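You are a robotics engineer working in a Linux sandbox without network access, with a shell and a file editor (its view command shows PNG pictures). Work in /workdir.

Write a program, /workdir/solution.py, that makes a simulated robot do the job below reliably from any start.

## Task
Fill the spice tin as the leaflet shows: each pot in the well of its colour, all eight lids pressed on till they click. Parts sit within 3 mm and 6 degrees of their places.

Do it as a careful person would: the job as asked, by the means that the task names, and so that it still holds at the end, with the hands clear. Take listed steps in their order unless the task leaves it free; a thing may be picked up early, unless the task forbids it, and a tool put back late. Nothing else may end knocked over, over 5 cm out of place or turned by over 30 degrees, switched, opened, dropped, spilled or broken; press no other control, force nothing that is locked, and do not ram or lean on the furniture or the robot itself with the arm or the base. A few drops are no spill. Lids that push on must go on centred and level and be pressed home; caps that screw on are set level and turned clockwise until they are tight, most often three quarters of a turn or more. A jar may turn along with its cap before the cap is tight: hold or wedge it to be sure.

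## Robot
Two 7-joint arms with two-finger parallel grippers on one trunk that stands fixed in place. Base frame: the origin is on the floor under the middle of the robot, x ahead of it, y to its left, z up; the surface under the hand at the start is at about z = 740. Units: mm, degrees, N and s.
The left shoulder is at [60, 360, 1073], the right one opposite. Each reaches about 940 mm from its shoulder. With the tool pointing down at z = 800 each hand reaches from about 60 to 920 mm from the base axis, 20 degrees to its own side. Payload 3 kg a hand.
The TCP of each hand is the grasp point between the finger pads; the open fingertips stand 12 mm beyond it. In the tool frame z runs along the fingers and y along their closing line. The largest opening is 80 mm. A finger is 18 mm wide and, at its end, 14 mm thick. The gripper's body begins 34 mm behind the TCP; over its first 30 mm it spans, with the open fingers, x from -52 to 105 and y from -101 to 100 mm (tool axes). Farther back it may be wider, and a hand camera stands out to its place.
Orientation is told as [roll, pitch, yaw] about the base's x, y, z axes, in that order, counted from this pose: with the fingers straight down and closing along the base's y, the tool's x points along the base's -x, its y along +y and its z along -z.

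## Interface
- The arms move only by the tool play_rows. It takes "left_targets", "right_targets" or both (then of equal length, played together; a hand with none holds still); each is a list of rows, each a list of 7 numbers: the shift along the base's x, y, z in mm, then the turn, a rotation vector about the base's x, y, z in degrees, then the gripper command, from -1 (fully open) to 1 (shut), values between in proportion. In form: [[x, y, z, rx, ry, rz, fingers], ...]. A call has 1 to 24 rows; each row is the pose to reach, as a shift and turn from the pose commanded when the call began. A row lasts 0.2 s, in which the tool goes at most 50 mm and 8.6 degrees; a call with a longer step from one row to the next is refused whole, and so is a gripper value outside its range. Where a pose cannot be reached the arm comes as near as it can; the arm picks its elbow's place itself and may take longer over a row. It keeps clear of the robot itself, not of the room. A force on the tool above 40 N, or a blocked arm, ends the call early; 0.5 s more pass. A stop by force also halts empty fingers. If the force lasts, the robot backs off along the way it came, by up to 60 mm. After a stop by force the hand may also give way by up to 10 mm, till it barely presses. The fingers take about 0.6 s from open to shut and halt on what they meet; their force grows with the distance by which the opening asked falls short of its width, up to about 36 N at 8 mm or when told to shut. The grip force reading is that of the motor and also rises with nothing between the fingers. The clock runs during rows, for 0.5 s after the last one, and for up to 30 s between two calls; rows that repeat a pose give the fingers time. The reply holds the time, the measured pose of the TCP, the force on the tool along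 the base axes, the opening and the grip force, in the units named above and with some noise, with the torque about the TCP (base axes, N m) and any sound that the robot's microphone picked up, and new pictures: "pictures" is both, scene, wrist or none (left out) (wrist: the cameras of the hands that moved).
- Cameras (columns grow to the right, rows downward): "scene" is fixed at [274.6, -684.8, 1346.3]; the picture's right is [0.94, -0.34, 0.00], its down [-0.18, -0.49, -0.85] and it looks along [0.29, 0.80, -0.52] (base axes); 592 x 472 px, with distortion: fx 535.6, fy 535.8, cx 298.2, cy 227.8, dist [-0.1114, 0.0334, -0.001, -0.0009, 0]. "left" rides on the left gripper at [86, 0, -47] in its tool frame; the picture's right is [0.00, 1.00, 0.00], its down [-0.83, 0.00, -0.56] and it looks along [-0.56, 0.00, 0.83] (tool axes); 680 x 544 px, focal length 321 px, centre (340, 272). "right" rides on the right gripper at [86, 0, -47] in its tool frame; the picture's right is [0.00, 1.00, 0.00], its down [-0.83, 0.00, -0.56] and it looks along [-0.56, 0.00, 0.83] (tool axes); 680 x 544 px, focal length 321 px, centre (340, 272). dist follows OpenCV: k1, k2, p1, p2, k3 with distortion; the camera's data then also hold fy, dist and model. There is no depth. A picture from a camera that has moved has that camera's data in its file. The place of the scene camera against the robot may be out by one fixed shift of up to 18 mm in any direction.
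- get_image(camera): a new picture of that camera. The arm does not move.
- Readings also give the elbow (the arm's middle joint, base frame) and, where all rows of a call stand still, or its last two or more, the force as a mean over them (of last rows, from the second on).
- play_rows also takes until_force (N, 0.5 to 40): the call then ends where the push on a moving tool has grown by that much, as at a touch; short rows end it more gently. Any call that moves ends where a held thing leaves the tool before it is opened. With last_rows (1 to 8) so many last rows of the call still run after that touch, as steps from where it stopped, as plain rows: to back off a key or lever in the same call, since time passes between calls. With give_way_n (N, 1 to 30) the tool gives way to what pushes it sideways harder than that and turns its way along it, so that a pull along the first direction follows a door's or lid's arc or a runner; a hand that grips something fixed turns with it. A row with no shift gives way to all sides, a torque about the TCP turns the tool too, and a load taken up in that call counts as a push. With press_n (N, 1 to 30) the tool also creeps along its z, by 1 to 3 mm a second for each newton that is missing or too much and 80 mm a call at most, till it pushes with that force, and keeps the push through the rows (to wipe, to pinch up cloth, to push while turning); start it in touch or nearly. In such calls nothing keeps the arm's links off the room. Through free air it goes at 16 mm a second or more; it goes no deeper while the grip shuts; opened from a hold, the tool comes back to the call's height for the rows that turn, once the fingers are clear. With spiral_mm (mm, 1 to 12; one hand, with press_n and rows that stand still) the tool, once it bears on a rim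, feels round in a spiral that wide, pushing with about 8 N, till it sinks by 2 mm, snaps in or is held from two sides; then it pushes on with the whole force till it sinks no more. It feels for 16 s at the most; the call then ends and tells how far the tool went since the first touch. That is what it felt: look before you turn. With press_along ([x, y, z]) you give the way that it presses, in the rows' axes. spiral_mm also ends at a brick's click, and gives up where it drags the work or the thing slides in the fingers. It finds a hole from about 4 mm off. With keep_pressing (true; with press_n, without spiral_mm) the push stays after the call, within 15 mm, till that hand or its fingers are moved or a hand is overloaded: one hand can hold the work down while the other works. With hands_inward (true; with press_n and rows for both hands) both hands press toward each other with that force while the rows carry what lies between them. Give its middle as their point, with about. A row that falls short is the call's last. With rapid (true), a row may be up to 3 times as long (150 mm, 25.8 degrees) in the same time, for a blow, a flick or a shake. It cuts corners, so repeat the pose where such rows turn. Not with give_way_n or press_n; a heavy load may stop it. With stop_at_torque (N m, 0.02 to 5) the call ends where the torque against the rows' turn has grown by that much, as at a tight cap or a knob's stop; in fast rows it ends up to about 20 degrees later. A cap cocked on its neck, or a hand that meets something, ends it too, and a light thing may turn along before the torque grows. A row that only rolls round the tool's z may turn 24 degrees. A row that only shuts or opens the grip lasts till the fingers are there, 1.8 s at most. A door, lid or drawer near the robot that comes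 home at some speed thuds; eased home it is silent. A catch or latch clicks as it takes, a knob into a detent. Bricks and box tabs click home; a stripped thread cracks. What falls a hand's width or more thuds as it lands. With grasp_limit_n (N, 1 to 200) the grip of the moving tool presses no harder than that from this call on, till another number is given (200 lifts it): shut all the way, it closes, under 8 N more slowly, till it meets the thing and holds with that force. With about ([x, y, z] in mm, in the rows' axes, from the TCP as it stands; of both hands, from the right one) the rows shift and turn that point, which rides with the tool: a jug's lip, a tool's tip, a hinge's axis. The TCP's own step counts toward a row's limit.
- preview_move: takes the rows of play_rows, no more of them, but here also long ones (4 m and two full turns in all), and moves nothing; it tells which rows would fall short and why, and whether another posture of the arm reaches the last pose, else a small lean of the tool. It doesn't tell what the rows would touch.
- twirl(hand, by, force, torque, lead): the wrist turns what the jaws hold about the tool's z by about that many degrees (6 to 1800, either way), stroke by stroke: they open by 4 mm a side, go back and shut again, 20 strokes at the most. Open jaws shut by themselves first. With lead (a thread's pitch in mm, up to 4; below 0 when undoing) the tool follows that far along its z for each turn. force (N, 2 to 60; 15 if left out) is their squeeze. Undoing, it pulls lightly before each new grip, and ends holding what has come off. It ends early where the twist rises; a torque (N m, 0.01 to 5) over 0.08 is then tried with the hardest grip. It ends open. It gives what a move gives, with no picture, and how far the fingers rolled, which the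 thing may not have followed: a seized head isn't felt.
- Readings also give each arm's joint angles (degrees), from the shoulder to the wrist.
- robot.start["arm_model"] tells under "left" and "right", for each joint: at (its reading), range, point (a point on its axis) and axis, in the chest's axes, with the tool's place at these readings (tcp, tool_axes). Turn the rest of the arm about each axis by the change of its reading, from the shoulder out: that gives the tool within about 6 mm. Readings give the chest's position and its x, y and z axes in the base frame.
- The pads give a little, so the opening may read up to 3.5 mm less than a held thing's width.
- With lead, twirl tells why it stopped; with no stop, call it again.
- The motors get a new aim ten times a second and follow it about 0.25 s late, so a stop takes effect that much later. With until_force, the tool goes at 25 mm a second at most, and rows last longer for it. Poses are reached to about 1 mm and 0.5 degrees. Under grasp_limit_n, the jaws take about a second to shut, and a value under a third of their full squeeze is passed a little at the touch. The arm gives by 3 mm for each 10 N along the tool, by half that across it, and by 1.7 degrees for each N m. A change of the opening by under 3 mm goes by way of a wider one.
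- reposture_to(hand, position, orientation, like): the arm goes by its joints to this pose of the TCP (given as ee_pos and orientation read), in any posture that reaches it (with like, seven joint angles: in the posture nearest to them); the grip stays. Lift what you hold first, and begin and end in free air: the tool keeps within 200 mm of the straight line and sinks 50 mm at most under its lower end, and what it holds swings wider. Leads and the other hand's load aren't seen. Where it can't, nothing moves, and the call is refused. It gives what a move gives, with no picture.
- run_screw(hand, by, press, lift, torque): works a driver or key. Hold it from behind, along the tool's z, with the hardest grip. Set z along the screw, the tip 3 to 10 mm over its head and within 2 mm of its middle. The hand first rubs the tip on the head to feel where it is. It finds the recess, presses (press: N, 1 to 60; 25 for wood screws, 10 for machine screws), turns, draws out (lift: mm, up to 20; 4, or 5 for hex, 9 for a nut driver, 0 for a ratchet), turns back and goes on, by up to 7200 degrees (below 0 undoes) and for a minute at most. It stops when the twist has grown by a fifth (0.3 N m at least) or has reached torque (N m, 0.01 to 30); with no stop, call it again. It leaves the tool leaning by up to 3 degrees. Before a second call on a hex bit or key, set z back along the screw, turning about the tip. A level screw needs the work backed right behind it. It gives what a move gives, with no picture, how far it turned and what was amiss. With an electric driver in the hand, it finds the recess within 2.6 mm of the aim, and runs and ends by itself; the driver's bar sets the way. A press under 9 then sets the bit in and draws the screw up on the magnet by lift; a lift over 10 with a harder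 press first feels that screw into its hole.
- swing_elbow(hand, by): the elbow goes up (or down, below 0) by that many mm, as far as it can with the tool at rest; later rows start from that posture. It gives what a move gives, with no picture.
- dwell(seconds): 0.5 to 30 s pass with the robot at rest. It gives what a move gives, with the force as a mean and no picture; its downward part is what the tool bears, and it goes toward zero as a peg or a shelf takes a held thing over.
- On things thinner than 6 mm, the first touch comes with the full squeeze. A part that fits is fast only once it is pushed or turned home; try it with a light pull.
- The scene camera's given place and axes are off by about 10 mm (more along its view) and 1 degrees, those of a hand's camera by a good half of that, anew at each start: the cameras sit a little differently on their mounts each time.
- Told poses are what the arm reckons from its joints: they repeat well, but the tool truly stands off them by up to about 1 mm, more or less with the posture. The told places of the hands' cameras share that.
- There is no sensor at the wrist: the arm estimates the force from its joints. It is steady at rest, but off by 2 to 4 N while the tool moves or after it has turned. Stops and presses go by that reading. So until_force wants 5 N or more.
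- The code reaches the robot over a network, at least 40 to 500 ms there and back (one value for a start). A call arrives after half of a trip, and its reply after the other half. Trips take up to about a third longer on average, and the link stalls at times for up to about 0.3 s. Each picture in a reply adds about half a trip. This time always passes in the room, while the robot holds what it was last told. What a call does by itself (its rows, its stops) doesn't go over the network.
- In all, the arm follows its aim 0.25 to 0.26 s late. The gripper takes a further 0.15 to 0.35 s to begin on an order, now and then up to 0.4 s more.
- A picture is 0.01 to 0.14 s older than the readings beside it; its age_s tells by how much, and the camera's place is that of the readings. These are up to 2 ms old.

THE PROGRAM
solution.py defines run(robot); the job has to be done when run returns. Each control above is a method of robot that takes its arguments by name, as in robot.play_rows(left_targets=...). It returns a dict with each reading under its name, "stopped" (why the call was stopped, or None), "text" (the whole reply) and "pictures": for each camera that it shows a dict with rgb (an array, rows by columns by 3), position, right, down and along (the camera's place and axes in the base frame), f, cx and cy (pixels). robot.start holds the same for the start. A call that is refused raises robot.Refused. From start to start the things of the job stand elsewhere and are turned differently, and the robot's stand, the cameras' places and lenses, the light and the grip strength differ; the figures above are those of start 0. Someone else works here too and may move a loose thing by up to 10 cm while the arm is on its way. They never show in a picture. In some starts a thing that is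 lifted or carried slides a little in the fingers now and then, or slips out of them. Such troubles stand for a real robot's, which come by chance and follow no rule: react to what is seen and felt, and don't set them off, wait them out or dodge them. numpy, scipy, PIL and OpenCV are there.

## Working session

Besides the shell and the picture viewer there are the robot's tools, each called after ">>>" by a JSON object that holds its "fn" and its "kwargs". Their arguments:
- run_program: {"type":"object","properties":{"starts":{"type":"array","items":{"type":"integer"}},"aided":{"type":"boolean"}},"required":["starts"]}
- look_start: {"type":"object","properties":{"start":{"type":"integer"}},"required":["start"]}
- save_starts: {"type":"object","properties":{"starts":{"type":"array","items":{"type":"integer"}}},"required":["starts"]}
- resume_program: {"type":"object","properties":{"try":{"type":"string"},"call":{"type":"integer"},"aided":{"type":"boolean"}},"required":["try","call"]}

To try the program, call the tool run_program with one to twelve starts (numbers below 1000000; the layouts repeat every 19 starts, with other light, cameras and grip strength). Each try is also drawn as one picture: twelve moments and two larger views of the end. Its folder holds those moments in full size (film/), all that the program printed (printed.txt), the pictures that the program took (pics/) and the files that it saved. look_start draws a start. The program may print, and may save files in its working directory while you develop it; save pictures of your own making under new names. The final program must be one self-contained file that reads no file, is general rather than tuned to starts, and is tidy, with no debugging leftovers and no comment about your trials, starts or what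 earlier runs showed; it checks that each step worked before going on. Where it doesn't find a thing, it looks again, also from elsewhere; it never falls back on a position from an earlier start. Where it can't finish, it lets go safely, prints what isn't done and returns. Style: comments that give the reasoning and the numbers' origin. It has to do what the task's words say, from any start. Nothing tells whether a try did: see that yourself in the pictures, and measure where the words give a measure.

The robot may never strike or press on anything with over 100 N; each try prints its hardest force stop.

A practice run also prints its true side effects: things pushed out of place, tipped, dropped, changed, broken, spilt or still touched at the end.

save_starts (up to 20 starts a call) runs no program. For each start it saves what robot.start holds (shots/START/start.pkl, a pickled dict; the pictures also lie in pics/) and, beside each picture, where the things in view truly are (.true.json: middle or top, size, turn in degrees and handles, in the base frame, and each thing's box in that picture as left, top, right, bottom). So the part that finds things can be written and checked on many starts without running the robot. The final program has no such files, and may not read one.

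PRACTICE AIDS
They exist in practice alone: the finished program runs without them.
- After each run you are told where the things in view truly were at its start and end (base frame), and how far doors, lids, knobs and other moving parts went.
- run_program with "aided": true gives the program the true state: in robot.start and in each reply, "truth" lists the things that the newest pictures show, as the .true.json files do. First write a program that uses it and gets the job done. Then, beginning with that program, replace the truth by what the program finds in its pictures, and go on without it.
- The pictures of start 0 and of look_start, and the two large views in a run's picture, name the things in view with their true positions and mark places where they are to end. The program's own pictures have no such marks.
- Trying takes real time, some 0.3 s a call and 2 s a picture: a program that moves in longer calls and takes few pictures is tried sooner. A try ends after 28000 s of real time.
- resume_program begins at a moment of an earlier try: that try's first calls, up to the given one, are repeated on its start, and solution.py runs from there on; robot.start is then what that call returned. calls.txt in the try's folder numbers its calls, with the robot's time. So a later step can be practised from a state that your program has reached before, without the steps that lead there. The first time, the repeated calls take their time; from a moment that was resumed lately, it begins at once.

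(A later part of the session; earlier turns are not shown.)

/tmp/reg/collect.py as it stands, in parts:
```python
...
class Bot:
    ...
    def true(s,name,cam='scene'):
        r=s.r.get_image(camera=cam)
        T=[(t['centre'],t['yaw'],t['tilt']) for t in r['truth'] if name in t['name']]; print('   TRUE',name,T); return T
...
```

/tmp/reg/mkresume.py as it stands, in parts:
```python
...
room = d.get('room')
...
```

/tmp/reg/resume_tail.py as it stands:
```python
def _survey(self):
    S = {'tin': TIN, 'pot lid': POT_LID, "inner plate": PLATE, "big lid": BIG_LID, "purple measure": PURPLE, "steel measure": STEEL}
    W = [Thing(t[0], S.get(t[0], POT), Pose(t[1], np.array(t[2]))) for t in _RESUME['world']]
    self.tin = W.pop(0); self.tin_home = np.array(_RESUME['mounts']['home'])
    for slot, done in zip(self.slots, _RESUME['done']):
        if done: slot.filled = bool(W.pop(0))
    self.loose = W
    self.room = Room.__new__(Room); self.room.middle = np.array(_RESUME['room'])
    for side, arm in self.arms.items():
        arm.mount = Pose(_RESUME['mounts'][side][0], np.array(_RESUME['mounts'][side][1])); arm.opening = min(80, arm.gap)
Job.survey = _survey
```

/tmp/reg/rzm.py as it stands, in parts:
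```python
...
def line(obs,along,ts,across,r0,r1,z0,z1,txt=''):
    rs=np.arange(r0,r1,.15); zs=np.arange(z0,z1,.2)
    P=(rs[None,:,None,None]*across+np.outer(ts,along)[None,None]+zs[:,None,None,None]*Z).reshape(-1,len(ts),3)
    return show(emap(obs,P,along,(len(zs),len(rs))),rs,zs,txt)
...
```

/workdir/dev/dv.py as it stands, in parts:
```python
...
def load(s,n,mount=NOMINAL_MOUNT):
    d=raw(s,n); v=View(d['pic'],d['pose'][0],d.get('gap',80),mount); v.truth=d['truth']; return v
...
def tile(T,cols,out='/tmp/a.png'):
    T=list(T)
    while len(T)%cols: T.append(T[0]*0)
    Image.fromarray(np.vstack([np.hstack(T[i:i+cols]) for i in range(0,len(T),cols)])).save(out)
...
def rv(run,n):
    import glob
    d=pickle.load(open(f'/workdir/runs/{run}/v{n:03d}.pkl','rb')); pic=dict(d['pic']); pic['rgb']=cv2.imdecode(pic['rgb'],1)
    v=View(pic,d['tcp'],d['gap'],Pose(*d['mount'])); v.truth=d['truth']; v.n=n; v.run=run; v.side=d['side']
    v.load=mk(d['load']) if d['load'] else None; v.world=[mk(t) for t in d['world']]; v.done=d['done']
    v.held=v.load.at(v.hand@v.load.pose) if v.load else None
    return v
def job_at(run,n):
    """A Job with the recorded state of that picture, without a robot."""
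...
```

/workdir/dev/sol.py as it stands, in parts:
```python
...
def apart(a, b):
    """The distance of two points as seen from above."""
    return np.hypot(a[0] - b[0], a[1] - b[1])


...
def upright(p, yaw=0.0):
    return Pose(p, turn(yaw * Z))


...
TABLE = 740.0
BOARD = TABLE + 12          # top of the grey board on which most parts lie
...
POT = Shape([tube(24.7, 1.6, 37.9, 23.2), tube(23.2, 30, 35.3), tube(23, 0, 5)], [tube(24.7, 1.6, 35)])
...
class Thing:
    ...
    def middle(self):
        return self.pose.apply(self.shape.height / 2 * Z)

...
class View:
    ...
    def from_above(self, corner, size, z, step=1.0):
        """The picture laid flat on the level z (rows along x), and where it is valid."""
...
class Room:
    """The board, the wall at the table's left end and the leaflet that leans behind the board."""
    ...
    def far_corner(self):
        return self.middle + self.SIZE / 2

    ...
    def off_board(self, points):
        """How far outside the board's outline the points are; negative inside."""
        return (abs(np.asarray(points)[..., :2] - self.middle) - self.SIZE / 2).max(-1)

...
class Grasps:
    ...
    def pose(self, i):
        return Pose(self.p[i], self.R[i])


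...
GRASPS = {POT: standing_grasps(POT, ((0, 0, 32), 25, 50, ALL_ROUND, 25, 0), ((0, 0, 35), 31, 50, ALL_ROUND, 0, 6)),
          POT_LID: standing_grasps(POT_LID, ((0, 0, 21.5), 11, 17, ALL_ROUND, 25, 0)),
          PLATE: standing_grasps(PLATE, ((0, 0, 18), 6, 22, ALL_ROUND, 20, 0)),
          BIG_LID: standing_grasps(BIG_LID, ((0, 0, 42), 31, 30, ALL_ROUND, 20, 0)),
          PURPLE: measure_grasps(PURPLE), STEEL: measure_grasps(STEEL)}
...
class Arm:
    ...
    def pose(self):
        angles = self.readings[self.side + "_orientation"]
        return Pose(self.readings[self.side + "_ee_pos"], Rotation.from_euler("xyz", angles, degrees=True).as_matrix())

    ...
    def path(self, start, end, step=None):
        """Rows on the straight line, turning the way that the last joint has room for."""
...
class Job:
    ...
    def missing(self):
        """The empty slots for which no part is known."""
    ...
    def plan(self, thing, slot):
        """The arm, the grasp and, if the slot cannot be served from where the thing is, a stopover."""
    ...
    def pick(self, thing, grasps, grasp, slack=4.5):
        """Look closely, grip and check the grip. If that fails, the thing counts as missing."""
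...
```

View /tmp/a.png

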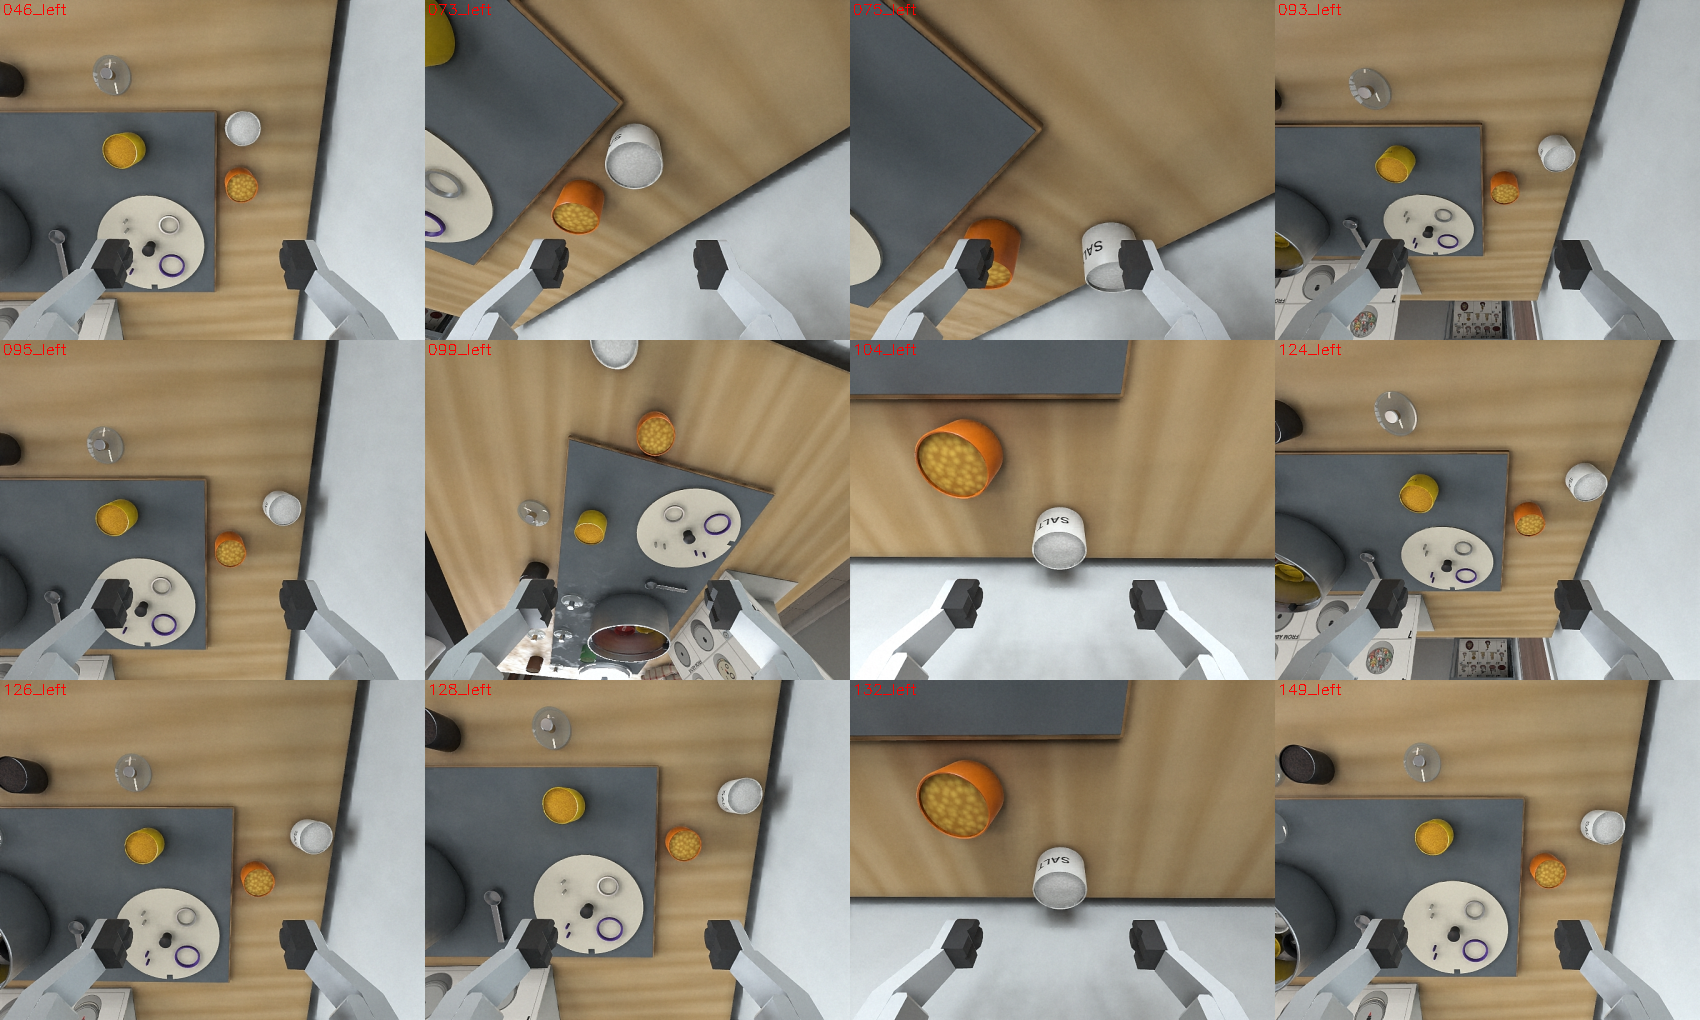

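```bash
cd /workdir && cat dev/sol.py; ls runs | tr '\n' ' ' | cut -c1-3000; cat > /tmp/w.py <<'E'
import sys,glob,json; sys.path.insert(0,'/workdir/dev')
from dv import *
# table's left edge and board's true left edge vs. Room estimate, for all recorded dev runs
for run in sorted(glob.glob('/workdir/runs/02[5-6]_*'))+sorted(glob.glob('/workdir/runs/028_*'))+sorted(glob.glob('/workdir/runs/031_*')):
    r=run.split('/')[-1]
    V=sorted(glob.glob(run+'/v*.pkl'))
    if len(V)<30: continue
    j=job_at(r,29); left=j.room.far_corner[1]; mx=j.room.middle[0]
    E=[];B=[]
    for n in range(8,29):
        v=rv(r,n)
        if v.side!='left': continue
        for z,lo,hi,L in ((TABLE,120,230,E),(BOARD,-20,20,B)):
            flat,valid=v.from_above((mx-150,left+lo),(300,hi-lo),z)
            w=np.ma.array((flat[...,0]-flat[...,2])/(flat[...,0]+flat[...,2]+1),mask=~valid)
            if valid.all(1).sum()<100: continue
            p=np.ma.median(w[valid.all(1)],0); d=np.diff(p)*(1 if z==BOARD else -1)
            L.append(lo+np.argmax(np.convolve(d,[1,2,1],'same'))+.5)
    print(r,int(r.split('start')[1])%19,'room',j.room.middle,'tin',j.tin.pose.p[:2].round(),'edge',np.round(E),'board',np.round(B))
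E
python3 /tmp/w.py
```

```text
"""Fill the spice tin: seven pots, their lids, the inner plate, two measures, the big lid.

Every part is described by a few upright tubes. That one description gives the outline that
is fitted to the hand cameras' pictures, tells what hides what, and is the obstacle that the
grasp planner keeps the hand off. Units: mm, degrees, N.
"""
import contextlib
import copy
import itertools

import cv2
import numpy as np
from scipy.optimize import linear_sum_assignment
from scipy.spatial.transform import Rotation

# ------------------------------------------------------------------------------ geometry

X, Y, Z = np.eye(3)


def unit(v):
    return v / np.maximum(np.linalg.norm(v, axis=-1, keepdims=True), 1e-9)


def dot(a, b):
    return (a * b).sum(-1)


def turn(vector):
    """The rotation matrix of a rotation vector in degrees."""
    return Rotation.from_rotvec(vector, degrees=True).as_matrix()


def turn_vector(matrix):
    return Rotation.from_matrix(matrix).as_rotvec(degrees=True)


def heading(v):
    return np.degrees(np.arctan2(v[1], v[0]))


def towards(angle):
    """The level unit vector of a heading (or of an array of them)."""
    a = np.radians(angle)
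    return np.stack([np.cos(a), np.sin(a), 0 * a], axis=-1)


def wrap(angle):
    return (angle + 180) % 360 - 180


def apart(a, b):
    """The distance of two points as seen from above."""
    return np.hypot(a[0] - b[0], a[1] - b[1])


class Pose:
    def __init__(self, p=(0, 0, 0), R=np.eye(3)):
        self.p, self.R = np.array(p, float), R

    def __matmul__(self, other):
        return Pose(self.apply(other.p), self.R @ other.R)

    def apply(self, points):
        return np.asarray(points) @ self.R.T + self.p

    def local(self, points):
        return (np.asarray(points) - self.p) @ self.R

    def inverse(self):
        return Pose(-self.p @ self.R, self.R.T)

    def shifted(self, by):
        return Pose(self.p + by, self.R)

    def at_height(self, z):
        return self.shifted((z - self.p[2]) * Z)

    @property
    def tilt(self):
        return np.degrees(np.arccos(np.clip(self.R[2, 2], -1, 1)))

    @property
    def yaw(self):
        """The turn about the vertical that is left when the tilt is taken out."""
        R = self.R
        return heading((R[0, 0] + R[1, 1], R[1, 0] - R[0, 1]))


def upright(p, yaw=0.0):
    return Pose(p, turn(yaw * Z))


# ----------------------------------------------------------------------------- the parts
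# Sizes are measured by triangulation in calibrated hand-camera pictures. A part's origin is
# the middle of its foot (of the bowl's foot for a measure), with z up.

TABLE = 740.0
BOARD = TABLE + 12          # top of the grey board on which most parts lie


def tube(outer, bottom, top, inner=0.0, at=(0, 0)):
    return at[0], at[1], inner, outer, bottom, top


class Shape:
    """Tubes are solid and show edges, blocks are only solid, lines are only edges.

    The first tube is the part's body. If that is of glass, it hides nothing from below.
    """

    def __init__(self, tubes=(), blocks=(), lines=(), glass=False):
        self.glass = glass
        self.tubes, self.blocks = np.reshape(tubes, (-1, 6)), np.reshape(blocks, (-1, 6))
        self.solids = np.r_[self.tubes, self.blocks]
        points, tangents = [], []
        for x, y, inner, outer, bottom, top in tubes:
            for r, z in ((outer, top), (outer, bottom), (inner, top)):
                angles = np.linspace(0, 360, int(10 * np.sqrt(r)), endpoint=False)
                points.append((x, y, z) + r * towards(angles))
                tangents.append(towards(angles + 90))
        for a, b in np.reshape(lines, (-1, 2, 3)):
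            count = max(3, int(np.linalg.norm(b - a) / 2))
            points.append(np.linspace(a, b, count + 2)[1:-1])
            tangents.append(np.tile(unit(b - a), (count, 1)))
        self.points, self.tangents = np.vstack(points), np.vstack(tangents)
        self.radius = np.hypot(*self.points[:, :2].T).max()
        self.height = self.points[:, 2].max()
        self.round = not self.solids[:, :2].any()
        self.large = self.radius > 90

    def edges(self, eye):
        """Edge points and their directions, with the flanks that the tubes show to this eye."""
        tall = self.tubes[self.tubes[:, 5] - self.tubes[:, 4] > 9]
        centre, radius = tall[:, :2], tall[:, 3:4]
        sight = eye[:2] - centre
        cosine = np.minimum(radius / np.linalg.norm(sight, axis=1, keepdims=True), 1)
        foot = centre + radius * cosine * unit(sight)
        side = radius * np.sqrt(1 - cosine ** 2) * unit(sight)[:, ::-1] * (1, -1)
        flanks = [np.c_[foot + sign * side, tall[:, 4] * (1 - k) + tall[:, 5] * k][cosine[:, 0] < 0.8]
                  for sign in (-1, 1) for k in (0.2, 0.4, 0.6, 0.8)]
        flanks = np.vstack(flanks)
        return np.r_[self.points, flanks], np.r_[self.tangents, np.tile(Z, (len(flanks), 1))]

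    def hides(self, points, eye):
        """Which of the points lie behind one of the solids, seen from the eye."""
        x, y, inner, outer, bottom, top = self.solids[int(self.glass and eye[2] < 0):].T[:, :, None]
        skin = 0.3                                  # a solid must not hide its own edges
        dx, dy, dz = (eye - points).T + 1e-6
        px, py = points[:, 0] - x, points[:, 1] - y
        ends = np.sort([(bottom + skin - points[:, 2]) / dz, (top - skin - points[:, 2]) / dz], 0)
        ends = np.clip(ends, 0, 1)
        nearest = np.clip(-(px * dx + py * dy) / (dx * dx + dy * dy), *ends)
        closest = np.hypot(px + nearest * dx, py + nearest * dy)
        farthest = np.hypot(px + ends * dx, py + ends * dy).max(0)
        return ((ends[1] > ends[0]) & (closest < outer - skin) & (farthest > inner + skin)).any(0)


def measure_shape(radius, floor, height):
    """A tapered bowl with a flat handle that ends in a foot 88 from the bowl's middle along x."""
    sides = -5.35, 5.35
    return Shape([tube(radius, height - 0.1, height, radius - 1.45), tube(floor, 0, 1.5)],
                 [tube(radius - 0.5, 2, height, radius - 1.45)]
                 + [tube(5, height - 2.5, height, at=(x, 0)) for x in np.linspace(radius + 4, 83, 13)],
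                 [[(radius, y, height), (88, y, height)] for y in sides]
                 + [[(88, y, 0), (88, y, height)] for y in sides] + [[(88, y, height) for y in sides]])


# The wells' places, as on the leaflet; the tin's key points along its y.
WELLS = {"salt": np.zeros(3)}
WELLS.update({name: 64 * towards(angle) for name, angle in (
    ("chilli", 0), ("turmeric", 60), ("mustard", 120), ("curry leaf", 180), ("dal", 240), ("cumin", 300))})
WELL_FLOOR, LEDGE, BIG_LID_SEAT, RIM = 4.0, 62.0, 67.0, 76.0       # above the tin's foot
LID_SEAT, PLATE_TOP = 32.0, 3.6                                     # above a pot's, the plate's
PURPLE_RING, STEEL_RING = (-36, 42), (-36, -42)

TIN = Shape([tube(99.7, 0, RIM, 96.9), tube(97, LEDGE - 3, LEDGE, 93.3)]
            + [tube(29.9, WELL_FLOOR, 14.1, 27.2, at) for at in WELLS.values()],
            [tube(6, LEDGE, 74, at=(0, 93))])
TIN_WALL = Shape(TIN.tubes[:1])
POT = Shape([tube(24.7, 1.6, 37.9, 23.2), tube(23.2, 30, 35.3), tube(23, 0, 5)], [tube(24.7, 1.6, 35)])
SPICE_SURFACE = Shape(lines=[23.2 * towards(angle + np.array([-8, 8])) + 35.3 * Z for angle in range(0, 360, 12)])
POT_LID = Shape([tube(27.5, 0.4, 8.5), tube(6.8, 9, 20.6), tube(8.5, 20.6, 22.9), tube(7.1, 21, 24.1)], glass=True)
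PLATE = Shape([tube(95.8, 0, PLATE_TOP), tube(8.6, PLATE_TOP, 16), tube(11, 16, 20.5),
               tube(23.6, PLATE_TOP, 7.8, 20.8, PURPLE_RING), tube(18.1, PLATE_TOP, 7.7, 15.4, STEEL_RING)]
              + [tube(2.5, PLATE_TOP, 16.5, at=(38, y + side)) for y in (-42, 42) for side in (-9.2, 9.2)],
              lines=[((x, 86, PLATE_TOP), (x, 95, PLATE_TOP)) for x in (-6, 6)])
PURPLE, STEEL = measure_shape(20, 14.7, 14.9), measure_shape(14.1, 9.8, 11.1)
BIG_LID = Shape([tube(102.4, 0, 12.3), tube(93.8, 12.3, 19.5), tube(90.8, 17, 22.2),
                 tube(11.9, 22.2, 39), tube(15, 39, 45)])


class Thing:
    def __init__(self, name, shape, pose):
        self.name, self.shape, self.pose = name, shape, pose

    def at(self, pose):
        twin = copy.copy(self)
        twin.pose = pose
        return twin

    @property
    def middle(self):
        return self.pose.apply(self.shape.height / 2 * Z)

    @property
    def points(self):
        return self.pose.apply(self.shape.points)

    @property
    def fallen(self):
        return self.pose.tilt > 50


def distance_to(thing, points, girth=0.0):
    """How far points (or level discs) are from the thing; what is under a standing one counts as inside."""
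    x, y, inner, outer, bottom, top = thing.shape.solids.T[:, :, None]
    px, py, pz = thing.pose.local(points).T
    radial = np.hypot(px - x, py - y)
    sideways = np.maximum(radial - outer, inner - radial) - girth
    return np.maximum(np.maximum(sideways, pz - top), (bottom if thing.fallen else -12) - pz).min(0)


# ------------------------------------------------------------------------------ the hand
# Hand poses use the frame in which the orientation readings are zero: z runs from the
# fingertips up to the wrist, y along the closing line, and the camera stands out along -x.

FINGERTIP = 12.0


def slab(x0, x1, y0, y1, z):
    return [(x0, y0, z), (x1, y0, z), (x1, y1, z), (x0, y1, z)]


def finger_pieces(gap, hollow=False):
    """Each piece is the hull of a lower and an upper rectangle.

    Above the pad a finger bends outward. The camera looks through that hollow; the planner
    counts it as solid, to be safe.
    """
    inside = (8, 16, 13) if hollow else (0, 5, 0)
    finger = np.array([slab(-9, 9, 0, 14, -FINGERTIP) + slab(-9, 9, 0, 15.5, 6),
                       slab(-9, 9, inside[0], 15.5, 6) + slab(-10.5, 10.5, inside[1], 26.5, 21),
                       slab(-10.5, 10.5, inside[1], 26.5, 21) + slab(-10.5, 10.5, inside[2], 26.5, 34)]) + gap / 2 * Y
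    return np.r_[finger, finger * (1, -1, 1)]


# -------------------------------------------------------------------------------- vision

CAMERA_AXES = turn(-34.2 * Y) @ np.array([Y, X, -Z]).T      # right, down, along in the hand
NOMINAL_MOUNT = Pose((-86, 0, 47), CAMERA_AXES)


def sample(image, pixels):
    pixels = np.asarray(pixels, np.float32)
    grid = pixels.reshape(-1, pixels.shape[-2], 2)
    values = cv2.remap(image, grid, None, cv2.INTER_LINEAR, borderMode=cv2.BORDER_REPLICATE)
    return values.reshape(pixels.shape[:-1] + image.shape[2:])


def edge_field(image):
    """Cosine and sine of twice the gradient's angle, fading where there is only grain.

    Faint edges (glass) thus count as much as strong ones, and clutter averages to zero.
    """
    gx, gy = (cv2.Sobel(image, cv2.CV_32F, *order) / 8 for order in ((1, 0), (0, 1)))
    xx, yy, xy = (cv2.transform(a * b, np.ones((1, 3))) for a, b in ((gx, gx), (gy, gy), (gx, gy)))
    return np.dstack([xx - yy, 2 * xy]) / (xx + yy + 8)[..., None]


class View:
    """One hand-camera picture with the place from which it was taken."""

    def __init__(self, picture, tcp, gap, mount):
        self.rgb = picture["rgb"]
        self.image = cv2.GaussianBlur(self.rgb.astype(np.float32), (0, 0), 0.6)
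        self.field = edge_field(self.image)
        self.focal = picture["f"]
        self.centre = np.array([picture["cx"], picture["cy"]]) - 0.5
        # The picture's axes are told more finely than the hand's orientation.
        axes = turn(turn_vector(np.transpose([picture[key] for key in ("right", "down", "along")])))
        self.hand, self.gap = Pose(tcp, axes @ CAMERA_AXES.T), gap
        self.set_mount(mount)

    def set_mount(self, mount):
        self.camera = self.hand @ mount
        self.free = np.zeros(self.rgb.shape[:2], np.uint8)
        self.free[1:-1, 1:-1] = 1
        palm = np.array(slab(-20, 20, -101, 101, 34) + slab(-20, 20, -101, 101, 50))
        self.blank(self.hand.apply([*finger_pieces(self.gap, hollow=True), palm]))
        self.free = cv2.erode(self.free, np.ones((7, 7)))

    def blank(self, pieces):
        """Disregard what lies within the outlines of these sets of points."""
        for piece in pieces:
            cv2.fillConvexPoly(self.free, cv2.convexHull(np.int32(self.project(piece))), 0)

    def project(self, points):
        q = self.camera.local(points)
        return q[..., :2] / np.maximum(q[..., 2:], 1) * self.focal + self.centre

    def shows(self, points, others=()):
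        """Which points are in the picture, clear of the fingers and of the other things."""
        seen = sample(self.free, self.project(points)) > 0
        for other in others:
            if seen.any():
                seen[seen] = ~other.shape.hides(other.pose.local(points[seen]), other.pose.local(self.camera.p))
        return seen

    def without(self, things, pieces=()):
        """A copy that is blind along these things' edges, so that they cannot pass for another's."""
        twin = copy.copy(self)
        twin.free = self.free.copy()
        twin.blank(piece for piece in pieces if self.camera.local(piece)[:, 2].min() > 20)
        for thing in things:
            points, tangents = outline(thing, self, things)
            strokes = self.project(thing.pose.apply(points[:, None] + tangents[:, None] * [[-2.5], [2.5]]))
            cv2.polylines(twin.free, list(np.int32(strokes.round())), False, 0, 2)
        return twin

    def blurred(self, sigma):
        """A copy whose edges are felt from this many pixels away, with the wood's grain taken out."""
        twin, free = copy.copy(self), np.float32(self.free)[..., None]
        grain = cv2.blur(self.field * free, (51, 51)) / (cv2.blur(free, (51, 51))[..., None] + 0.01)
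        twin.field = cv2.GaussianBlur((self.field - grain) * free, (0, 0), sigma)
        return twin

    def normals(self, points, tangents):
        """The direction across each edge in the picture."""
        return unit(self.project(points + 0.1 * tangents) - self.project(points))[..., ::-1] * (1, -1)

    def edginess(self, points, tangents, shifts=0):
        """From 1 where the picture has an edge along the tangent to -1 where it runs across."""
        nx, ny = np.moveaxis(self.normals(points, tangents), -1, 0)
        field = sample(self.field, self.project(points + shifts))
        return field[..., 0] * (nx * nx - ny * ny) + field[..., 1] * 2 * nx * ny

    def nearest_edges(self, pixels, normals, width):
        """Signed distance along each normal to a strong edge near by, and how sure that is."""
        steps = np.arange(-width - 1, width + 1.1, 0.5)
        profile = sample(self.image, pixels[:, None] + normals[:, None] * steps[:, None])
        slope = np.linalg.norm(profile[:, 2:] - profile[:, :-2], axis=2)
        before, here, after, steps = slope[:, :-2], slope[:, 1:-1], slope[:, 2:], steps[2:-2]
        sure = ((here >= before) & (here > after)) * here ** 2 / (here ** 2 + 36)
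        best = np.arange(len(pixels)), np.argmax(sure * here ** 0.3 / (1 + (steps / width) ** 2), 1)
< truncated lines 346-1631 >
...   self.find_missing(pose.p)

    def stand_up(self, thing):
        """Take a fallen or cramped thing to a free place and turn it as far toward upright as one grasp allows."""
        choices = [(fallen_grasps(thing), 4.5)] if thing.fallen else []
        for grasps, slack in (*choices, (rough_grasps(thing, self.tin), 30)):
            tables = grasp_costs(thing, self.others(thing), self.room, grasps=grasps)
            cost, side, grasp = min((np.min(table + grasps.cost), side, np.argmin(table + grasps.cost))
                                    for side, table in tables.items())
            if cost < np.inf:
                self.use(side)
                self.pick(thing, grasps, grasp, slack)
                return self.topple()
        self.loose.remove(thing)
        raise Setback("the hand cannot get at it")

    def take_aim(self):
        """Update load and tin from one picture of both; say whether the load has kept its place."""
        before = self.arm.load.pose
        view, held = self.check_load()
        if not held.shape.large and not self.track_tin([view], [held]):
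            raise Setback("the tin is not where it was")
        slide = before.inverse() @ self.arm.load.pose
        return np.linalg.norm(slide.p) < 3 and slide.tilt < 4

    def lower_into(self, slot):
        """Aim twice, lower, and press a lid; say whether the part went home."""
        arm = self.arm
        seat = slot.seat.shifted(pot_drop(arm.load.pose.tilt) * Z) if slot.shape is POT else slot.seat
        cost, spin = self.best_spin(self.tin.pose @ seat)
        if cost == np.inf:
            raise Setback("it cannot be put in as it is held")

        def aim(above):
            return (self.tin.pose @ seat @ spin @ arm.load.pose.inverse()).shifted(above * Z)

        arm.travel(aim(60))
        if not self.take_aim() or arm.feel_to(aim(24)) > 3 or not self.take_aim():
            return False
        arm.move(aim(20))
        if slot.shape not in PRESSES:
            home = arm.feel_to(aim(0), force=7, step=1.5) < 3
            if not home and slot is self.plate:
                # Caught on the rim, it leans toward the tin's true middle: go that way by less than its play.
                lean = self.check_load()[1].pose.R[:, 2] * (1, 1, 0)
                self.tin.pose = self.tin.pose.shifted(0.7 * unit(lean))
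            return home
        skirt, force = PRESSES[slot.shape]
        if arm.feel_to(aim(skirt), force=7, step=2) < 3:
            arm.feel_to(aim(-0.8 * force), force, step=1.5)     # the arm gives by some 0.6 mm a newton
        return arm.clicked

    def put_in(self, slot):
        arm = self.arm
        if not any(self.lower_into(slot) for _ in range(3)):
            raise Setback("it did not go home")
        arm.let_go()
        arm.set_opening(80)
        # Plate and measures have more play, and one view tells their height poorly.
        seen = self.part_at(slot, [arm.look()] if slot.shape.round else self.views_of_tin())
        if not seen or not self.accept(seen, slot):
            raise Setback("it is not seen to sit right")

    def room_for(self, thing, slot, cost):
        """The shift of the tin that best lowers the cost of bringing the thing to its slot, or None."""
        start, best = self.tin.pose, (cost, None)
        for distance, angle in itertools.product(range(45, 171, 25), (180, 155, 205, 135, 225, 120, 240)):
            place = start.shifted(distance * towards(angle))
            way = np.linspace(start.p, place.p, 6)[1:]
            free = all(distance_to(other, way, TIN.radius).min() > 4 for other in self.loose)
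            if free and self.room.off_board(place.p) < -TIN.radius and distance / 10 + 5 < best[0]:
                self.tin.pose = place
                cost = self.plan(thing, slot)[0] + distance / 10
                if cost < best[0]:
                    best = cost, place.p - start.p
        self.tin.pose = start
        return best[1]

    def slide_tin(self, by):
        """By the knob of the inner plate, which sits inside the wall and keyed to it."""
        plate, riding = self.part_in(self.plate), [self.tin, *self.seated()]
        here = grasp_costs(plate, self.others(), self.room)
        there = grasp_costs(plate.at(plate.pose.shifted(by)),
                            self.loose + [other.at(other.pose.shifted(by)) for other in riding], self.room)
        cost, side, grasp = best_carry(PLATE, here, there)
        if cost == np.inf:
            raise Setback("the tin cannot be slid")
        arm, hold = self.use(side), self.plate.seat @ GRASPS[PLATE].pose(grasp)
        arm.set_opening(32)
        arm.travel((self.tin.pose @ hold).shifted(70 * Z))
        if not self.track_tin([arm.look()]):
            raise Setback("the tin is not where it was")
        if arm.feel_to(self.tin.pose @ hold) > 3:
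            raise Setback("something is in the hand's way")
        arm.shut()
        start = arm.pose
        arm.feel_to(start.shifted(by), force=20)
        went = (arm.pose.p - start.p) * (1, 1, 0)
        self.tin.pose, self.slid = self.tin.pose.shifted(went), self.slid + went
        arm.set_opening(32)
        arm.move(arm.pose.shifted(70 * Z))
        self.locate_tin(self.views_of_tin())

    def choose(self, slot):
        """The part for the slot, if one is known.

        One that lies in the tin goes first, as it is in the way. Otherwise the lids farthest
        from the left arm go to the wells nearest the right.
        """
        things = sorted((thing for thing in self.loose if thing.name == slot.name),
                        key=lambda thing: -apart(thing.pose.p, SHOULDERS["left"]))
        things = [thing for thing in things if self.in_tin(thing)] or things
        slots = sorted((other for other in self.slots if other.name == slot.name and not other.filled),
                       key=lambda other: apart(self.tin.pose.apply(other.seat.p), SHOULDERS["right"]))
        return things[min(slots.index(slot), len(things) - 1)] if things else None

    def advance(self, slot):
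        """One step that brings a part nearer to the slot."""
        if slot is self.big_lid and np.linalg.norm(self.slid) > 15:
            return self.slide_tin(-self.slid)
        thing = self.choose(slot)
        if not thing:
            raise Setback("it is not to be seen")
        cost, side, grasp, stopover = self.plan(thing, slot)
        if cost == np.inf and (thing.fallen or thing.shape.round) and not thing.shape.large:
            return self.stand_up(thing)
        if cost > 18 and slot in self.measures:
            by = self.room_for(thing, slot, cost)
            if by is not None:
                return self.slide_tin(by)
        if cost == np.inf:
            self.loose.remove(thing)
            raise Setback("the hand cannot get at it")
        if slot.shape.large and not stopover:
            # Once held, it hides the tin. The plate has 1 mm of play, about as much as the arms disagree.
            self.locate_tin(self.views_of_tin(side))
        self.use(side)
        self.pick(thing, GRASPS[thing.shape], grasp)
        if stopover:
            self.set_down([stopover])
        else:
            self.put_in(slot)

    def free_hand(self):
        """Put down what is still held, and lift the hand clear."""
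        arm = self.arm
        if arm.load:
            self.set_down(self.stopovers(arm.load.at(arm.pose @ arm.load.pose)) or [self.picked_from])
        elif arm.opening == 0:
            arm.set_opening(arm.gap + NARROW)
        arm.move(arm.over(arm.pose))

    def recover(self, slot):
        """After a setback, find out anew where the tin and the part are."""
        last_seen = self.arm.pose.p
        self.free_hand()
        slot.filled = slot.shape in PRESSES and any(arm.clicked for arm in self.arms.values())
        views = self.views_of_tin()
        if not slot.shape.large:
            self.locate_tin(views)
        lost = any(other.name == slot.name for other in self.missing())
        if lost and not slot.filled and apart(last_seen, self.part_in(slot).pose.p) < 90:
            seen = self.confirm(self.part_in(slot), views) if slot.shape is POT else self.part_at(slot, views)
            if seen:
                self.loose.append(Thing(slot.name, slot.shape, seen.pose))
        self.find_missing(last_seen)
        thing = self.choose(slot) if not slot.filled else None
        if thing and slot.shape not in PRESSES and self.accept(thing, slot):    # it fell into place
            self.loose.remove(thing)

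    def fill(self, slot):
        for arm in self.arms.values():
            arm.clicked = False
        upset = False
        for _ in range(12):
            try:
                if upset:
                    self.recover(slot)
                upset = False
                if not slot.filled:
                    self.advance(slot)
                if slot.filled:
                    return
            except Setback as setback:
                print(f"{slot.label}: {setback}")
                self.room.snags.append(self.arm.pose)
                upset = True
        raise Setback(f"the {slot.label} could not be put in")

    def survey(self):
        views = self.get_bearings()
        views = self.scan(self.table_points(beside=90), 3, views)
        self.track_tin(views)
        for thing in self.standing(views):
            self.add(thing)
        self.name_new_pots([], views)
        self.find_missing()

    def work(self):
        """The leaflet's order. Among pots and lids the far ones go first, while the view is free."""
        def far_first(slots):
            return sorted(slots, key=lambda slot: -self.part_in(slot).pose.p[0])

        self.survey()
        for slot in (self.pots[0], *far_first(self.pots[1:]), *far_first(self.lids),
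                     self.plate, *self.measures, self.big_lid):
            self.fill(slot)

    def wind_up(self):
        """End with both hands empty and clear, whatever went before."""
        with contextlib.suppress(Setback):
            self.free_hand()
        with contextlib.suppress(Setback):
            if self.arm.load:
                self.arm.feel_to(self.arm.pose.at_height(TABLE), force=6)
                self.arm.let_go()
        for arm in self.arms.values():
            with contextlib.suppress(Setback):
                arm.park()


def run(robot):
    job = Job(robot)
    try:
        job.work()
    except Setback as setback:
        print(f"Stopped: {setback}.")
    finally:
        job.wind_up()
    undone = [slot.label for slot in job.slots if not slot.filled]
    print("Not done: " + ", ".join(undone) if undone else "The tin is filled and shut.")
002_start14 003_start14 004_start14 005_start14 006_start1 006_start10 007_start19 007_start20 007_start21 007_start22 007_start23 007_start24 007_start25 007_start26 007_start27 007_start28 008_start29 008_start30 008_start31 008_start32 008_start33 008_start34 008_start35 008_start36 008_start37 009_start12 010_start10 011_start0 011_start12 012_start0 012_start12 013_start0 014_start0 015_start39 015_start43 015_start46 015_start48 015_start49 015_start51 016_start39 016_start43 016_start44 016_start46 016_start47 016_start48 016_start52 016_start56 017_start48 017_start52 018_start48 019_start57 019_start58 019_start63 019_start65 020_start76 020_start78 020_start79 020_start80 020_start83 020_start85 020_start88 020_start91 020_start92 020_start93 021_start100 021_start104 021_start106 021_start108 021_start113 021_start95 021_start96 021_start98 022_start114 022_start115 022_start117 022_start119 022_start125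 022_start127 023_start130 023_start131 023_start132 023_start133 023_start134 023_start135 024_start136 024_start137 024_start138 024_start139 024_start140 024_start141 025_start142 025_start143 025_start144 025_start145 025_start146 025_start147 025_start148 025_start149 025_start150 025_start151 026_start152 026_start153 026_start154 027_start155 027_start156 027_start157 027_start158 027_start159 027_start160 027_start161 027_start162 027_start163 027_start164 027_start165 027_start166 028_start161 028_start163 029_start167 029_start168 029_start169 029_start170 029_start171 030_start163 030_start169 030_start170 030_start171 031_start172 031_start174 031_start177 031_start179 031_start181 031_start183 032_start186 032_start187 032_start188 032_start189 032_start190 032_start191 032_start192 032_start193 032_start194 032_start195 032_start196 032_start201 
025_start142 9 room [704.5 130. ] tin [735. 129.] edge [174. 172. 172.] board [0. 0. 0. 0. 0. 0. 2. 2. 2.]
025_start143 10 room [754.5 229. ] tin [785. 230.] edge [174. 176.] board [-2.  2.  0.  2.  2.  2.  2.  2.]
025_start144 11 room [755.5 130. ] tin [785. 130.] edge [172. 172. 174. 172. 172.] board [-0.  2.  2.  2.  2.  2.  2.]
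025_start145 12 room [655.5  30. ] tin [688.  14.] edge [174. 174. 174. 174.] board [ 2. -0.  2.  0. -0.  2.  2.  2.  2.]
025_start146 13 room [754.5  81. ] tin [785.  80.] edge [174. 174. 174.] board [-14.   0.  -0.  -0. -18. -18. -18.   0.  -4.]
025_start147 14 room [654.5 179. ] tin [684. 180.] edge [174. 174. 176. 174. 172.] board [-6.  2.  2.  2.  2.  2.  2.  4.  2.  2.]
025_start148 15 room [655.5  81. ] tin [667. 102.] edge [174. 174.] board [0. 0. 0. 0. 2. 2.]
025_start149 16 room [704.5  82. ] tin [735.  80.] edge [176. 176. 174. 174.] board [ 2.  0.  0.  2.  0.  0. -0.  0. -0.]
025_start150 17 room [655.5 229. ] tin [651. 225.] edge [172. 174. 172. 170.] board [  0.   2.   2.   2.   0.   0.   2.   2. -14.  -2.]
025_start151 18 room [760.5  79. ] tin [790.  78.] edge [176. 176.] board [8. 2. 2. 2. 2. 6.]
026_start152 0 room [705.5 181. ] tin [735. 180.] edge [170. 174. 174. 174.] board [ -4.   0.  -0.   0. -14.  18.  16.  -0.  -8.]
026_start153 1 room [655.5 129. ] tin [685. 129.] edge [174. 174. 174. 174. 170.] board [ 2.  2.  2.  2.  2.  2.  0. -2.]
026_start154 2 room [656.5  30. ] tin [685.  30.] edge [176. 176. 176. 174. 174.] board [2. 2. 2. 2. 2. 2. 2. 2.]
028_start161 9 room [704.5 130. ] tin [735. 129.] edge [166. 174. 174. 174. 172. 172.] board [-4.  0.  0.  2.  0.  2.  2.  2.  2.  2.]
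028_start163 11 room [756.5 132. ] tin [785. 130.] edge [170. 174. 172. 174. 172. 172.] board [-2. -0.  0.  4.  0. -0.  0.  0.]
031_start172 1 room [654.5 130. ] tin [685. 130.] edge [174. 174. 174. 174.] board [2. 2. 0. 2. 2. 2. 2. 2.]
031_start174 3 room [655.5  81. ] tin [685.  81.] edge [172. 174. 174. 172.] board [0. 0. 0. 0. 2. 2. 0. 0.]
031_start177 6 room [705.5 180. ] tin [735. 179.] edge [172. 172. 174.] board [2. 0. 0. 0. 2. 0. 0. 0.]
031_start179 8 room [704.5 -21. ] tin [721. -28.] edge [172. 174.] board [  0.   0.   2.   2.   0. -12.]
031_start181 10 room [755.5 231. ] tin [786. 230.] edge [174. 174. 176. 174.] board [14.  2. -0.  2.  2.  0.  0.  0. -8.  0. 12.]
031_start183 12 room [654.5  31. ] tin [688.  14.] edge [174. 174. 174. 172.] board [ 2.  0.  2.  2. 14.  2.  2.  2.  0.]
```

```bash
cd /workdir && nproc && cat build.sh && cat > /tmp/w.py <<'E'
import sys,glob,json; sys.path.insert(0,'/workdir/dev')
from dv import *
j=job_at('026_start154',31); print([(t.name,t.pose.p.round()) for t in j.loose if t.pose.p[1]>300])
t=[t for t in j.loose if t.name=='salt'][0]; t.pose=upright((528,579,740))
old=Room.clearance
for m in (155,160,165,172,185):
    def cl(self,points,m=m):
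        x, y, z = np.moveaxis(points, -1, 0); back, left = self.far_corner
        return np.minimum.reduce([z - TABLE, np.maximum(z - BOARD, self.off_board(points) - 2), back + 15 + 0.57 * (z - TABLE) - x, left + m - y])
    Room.clearance=cl
    c,s,g,st=j.plan(t,j.pots[0]); print(m,c,s,GRASPS[POT].lean[g],GRASPS[POT].pose(g).yaw,st and st.p)
T=[]
left=j.room.far_corner[1]
for n in range(0,29):
    v=rv('026_start154',n)
    flat,valid=v.from_above((1000,left+174-300),(500,250),0,2.0)
    if valid[:,100:200].mean()>.35 and len(T)<12:
        im=np.uint8(255*(flat/255)**.7).copy(); cv2.line(im,(150,0),(150,500),(255,0,0)); cv2.putText(im,f'{n} {v.side}',(2,14),0,.5,(255,255,0)); T.append(im)
tile(T,6)
E
python3 /tmp/w.py
```

```text
2
#!/bin/sh
cd /workdir; cat src/[a-z]_*.py > dev/sol.py
if [ "$1" = final ]; then cp dev/sol.py solution.py; else cat dev/sol.py dev/debug_tail.py > solution.py; fi
if [ "$1" = resume ]; then shift; python3 dev/mkresume.py "$@" >> solution.py; cat dev/resume_tail.py >> solution.py; fi
python3 -m py_compile solution.py
[('inner plate', array([717., 342., 752.])), ('turmeric', array([542., 322., 752.])), ('pot lid', array([434., 304., 740.])), ('dal', array([601., 500., 740.]))]Traceback (most recent call last):
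  File "/tmp/w.py", line 4, in <module>
    t=[t for t in j.loose if t.name=='salt'][0]; t.pose=upright((528,579,740))
      ~~~~~~~~~~~~~~~~~~~~~~~~~~~~~~~~~~~~~~^^^
IndexError: list index out of range
```

View /tmp/a.png

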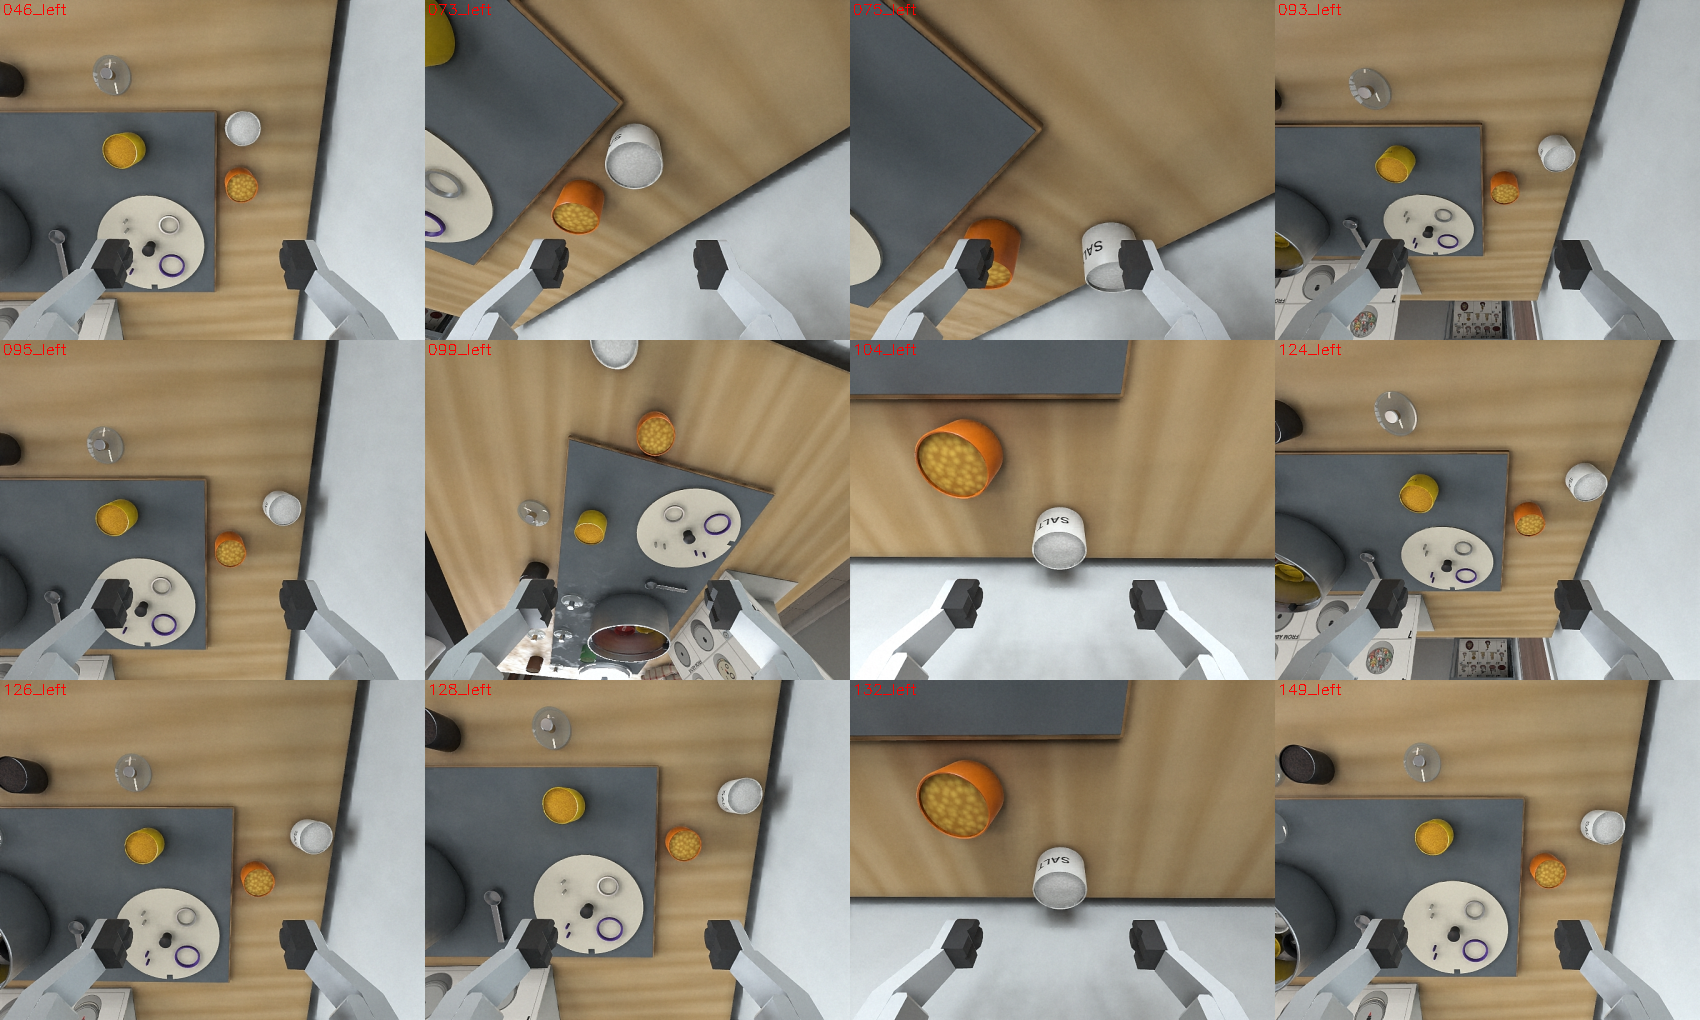

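```bash
cd /workdir && cat >> dev/dv.py <<'E'
def surveyed(run):
    """The job with all parts known, merged from the first recorded states."""
    best=None
    for n in range(15,70):
        try: j=job_at(run,n)
        except Exception: continue
        if best is None and len(j.loose)>=16: best=j
        if best is not None:
            for t in j.loose:
                if len(best.loose)<18 and all(apart(t.pose.p,u.pose.p)>25 for u in best.loose) and any(s.name==t.name for s in best.missing()): best.loose.append(t)
            if len(best.loose)==18: break
    return best
E
sed -i "s/j=job_at('026_start154',31)/j=surveyed('026_start154')/" /tmp/w.py; python3 /tmp/w.py
```

```text
[('inner plate', array([717., 342., 752.])), ('turmeric', array([542., 322., 752.])), ('pot lid', array([434., 304., 740.])), ('dal', array([601., 500., 740.]))]Traceback (most recent call last):
  File "/tmp/w.py", line 4, in <module>
    t=[t for t in j.loose if t.name=='salt'][0]; t.pose=upright((528,579,740))
      ~~~~~~~~~~~~~~~~~~~~~~~~~~~~~~~~~~~~~~^^^
IndexError: list index out of range
```

```bash
cd /workdir && python3 - <<'E'
import sys,glob,json; sys.path.insert(0,'/workdir/dev')
from dv import *
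for n in range(18,34):
    d=pickle.load(open(f'/workdir/runs/026_start154/v{n:03d}.pkl','rb')); print(n,len(d['world']),d['load'] and d['load'][0],np.round(d['tcp']), len(d['truth'] or []))
print(json.load(open('shots/2/pics/000_scene.true.json'))[:2] if isinstance(json.load(open('shots/2/pics/000_scene.true.json')),list) else str(json.load(open('shots/2/pics/000_scene.true.json')))[:600])
E
ls dev
```

```text
18 1 None [ 626. -249.  990.] 16
19 1 None [ 745. -251.  990.] 16
20 1 None [ 805. -249.  991.] 16
21 1 None [ 505. -250.  990.] 16
22 1 None [ 684. -180.  990.] 16
23 18 None [510. 498. 867.] 16
24 18 None [510. 498. 810.] 16
25 18 salt [685.  30. 888.] 16
26 18 salt [686.  30. 823.] 16
27 18 None [685.  29. 874.] 16
28 18 None [440. 142. 867.] 16
29 18 None [438. 141. 810.] 16
30 18 mustard [740.  60. 887.] 16
31 18 mustard [740.  62. 825.] 16
32 18 None [740.  62. 877.] 16
33 18 None [541. 322. 880.] 16
{'time_s': 0.0, 'things': [{'name': 'round spice tin', 'centre': [685.0, 30.0, 790.0], 'size': [200.0, 200.0, 76.0], 'yaw': -90.0, 'tilt': 0, 'foot_top_z': [752.0, 828.0], 'box': [314, 209, 396, 264]}, {'name': 'salt pot', 'centre': [510.0, 498.0, 759.0], 'size': [50.0, 50.0, 38.0], 'yaw': 17.0, 'tilt': 0, 'foot_top_z': [740.0, 778.0], 'box': [228, 196, 244, 211]}, {'name': 'chilli pot', 'centre': [424.0, -49.0, 759.0], 'size': [50.0, 50.0, 38.0], 'yaw': 155.0, 'tilt': 0, 'foot_top_z': [740.0, 778.0], 'box': [251, 261, 275, 284]}, {'name': 'turmeric pot', 'centre': [541.0, 322.0, 771.0], 'size
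cal1.py
cases.pkl
cases2.pkl
col.py
collect.py
debug_tail.py
dv.py
ed.py
fallen.py
fcal.pkl
fcal.py
fcal2.pkl
fcal2.py
final_v1.py
final_v2.py
fing.pkl
fing.py
fing2.py
found19.pkl
found20.pkl
found21.pkl
found22.pkl
found23.pkl
found24.pkl
found25.pkl
found26.pkl
found27.pkl
found28.pkl
found29.pkl
found30.pkl
found31.pkl
found32.pkl
found33.pkl
found34.pkl
found35.pkl
found36.pkl
found37.pkl
inside.py
mL14.npy
mR14.npy
meas.py
mkcases.py
mkresume.py
mounts.pkl
opt.py
opt2.py
p2.py
p3.py
prof.py
resume_tail.py
rz.py
rzm.py
sab_collect.py
sab_plate.py
sab_slip.py
sab_tin.py
slides.py
sol.py
strip.py
sum.sh
t1.py
t2.py
td.py
tf.py
tflip.py
tflip2.py
tg.py
th.py
ti.py
tm.py
tp.py
```

```bash
cd /workdir && python3 - <<'E'
s=open('dev/dv.py').read(); s=s[:s.index('def surveyed')]
s+='''def surveyed(run):
    """The job with all parts known, as at the first pick."""
    for n in range(10,70):
        d=pickle.load(open(f'/workdir/runs/{run}/v{n:03d}.pkl','rb'))
        if len(d['world'])==18 and 'salt' not in [t[0] for t in d['world']]:
            j=job_at(run,n); p=np.array(d['tcp'])
            j.loose.append(Thing('salt',POT,upright((*p[:2],TABLE if j.room.off_board(p)>0 else BOARD)))); return j
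LAYOUTS={9:'025_start142',10:'025_start143',11:'025_start144',12:'025_start145',13:'025_start146',14:'025_start147',15:'025_start148',16:'025_start149',17:'025_start150',18:'025_start151',0:'026_start152',1:'026_start153',2:'026_start154',3:'024_start136',4:'024_start137',5:'024_start138',6:'024_start139',7:'024_start140',8:'024_start141'}
'''
open('dev/dv.py','w').write(s)
E
python3 /tmp/w.py
```

```text
[('inner plate', array([717., 342., 752.])), ('turmeric', array([542., 322., 752.])), ('pot lid', array([434., 304., 740.])), ('dal', array([601., 500., 740.])), ('salt', array([510., 498., 740.]))]
155 inf left -25.0 0.0 None
160 inf left -25.0 0.0 None
165 12.56298237016042 left -20.0 76.0 [560. 150. 752.]
172 8.162979605265958 left -10.0 88.0 None
185 2.5274701457101547 left 0.0 88.0 NoneTraceback (most recent call last):
  File "/tmp/w.py", line 15, in <module>
    v=rv('026_start154',n)
  File "/workdir/dev/dv.py", line 41, in rv
    d=pickle.load(open(f'/workdir/runs/{run}/v{n:03d}.pkl','rb')); pic=dict(d['pic']); pic['rgb']=cv2.imdecode(pic['rgb'],1)
                  ~~~~^^^^^^^^^^^^^^^^^^^^^^^^^^^^^^^^^^^^^^^^^^
FileNotFoundError: [Errno 2] No such file or directory: '/workdir/runs/026_start154/v000.pkl'
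```

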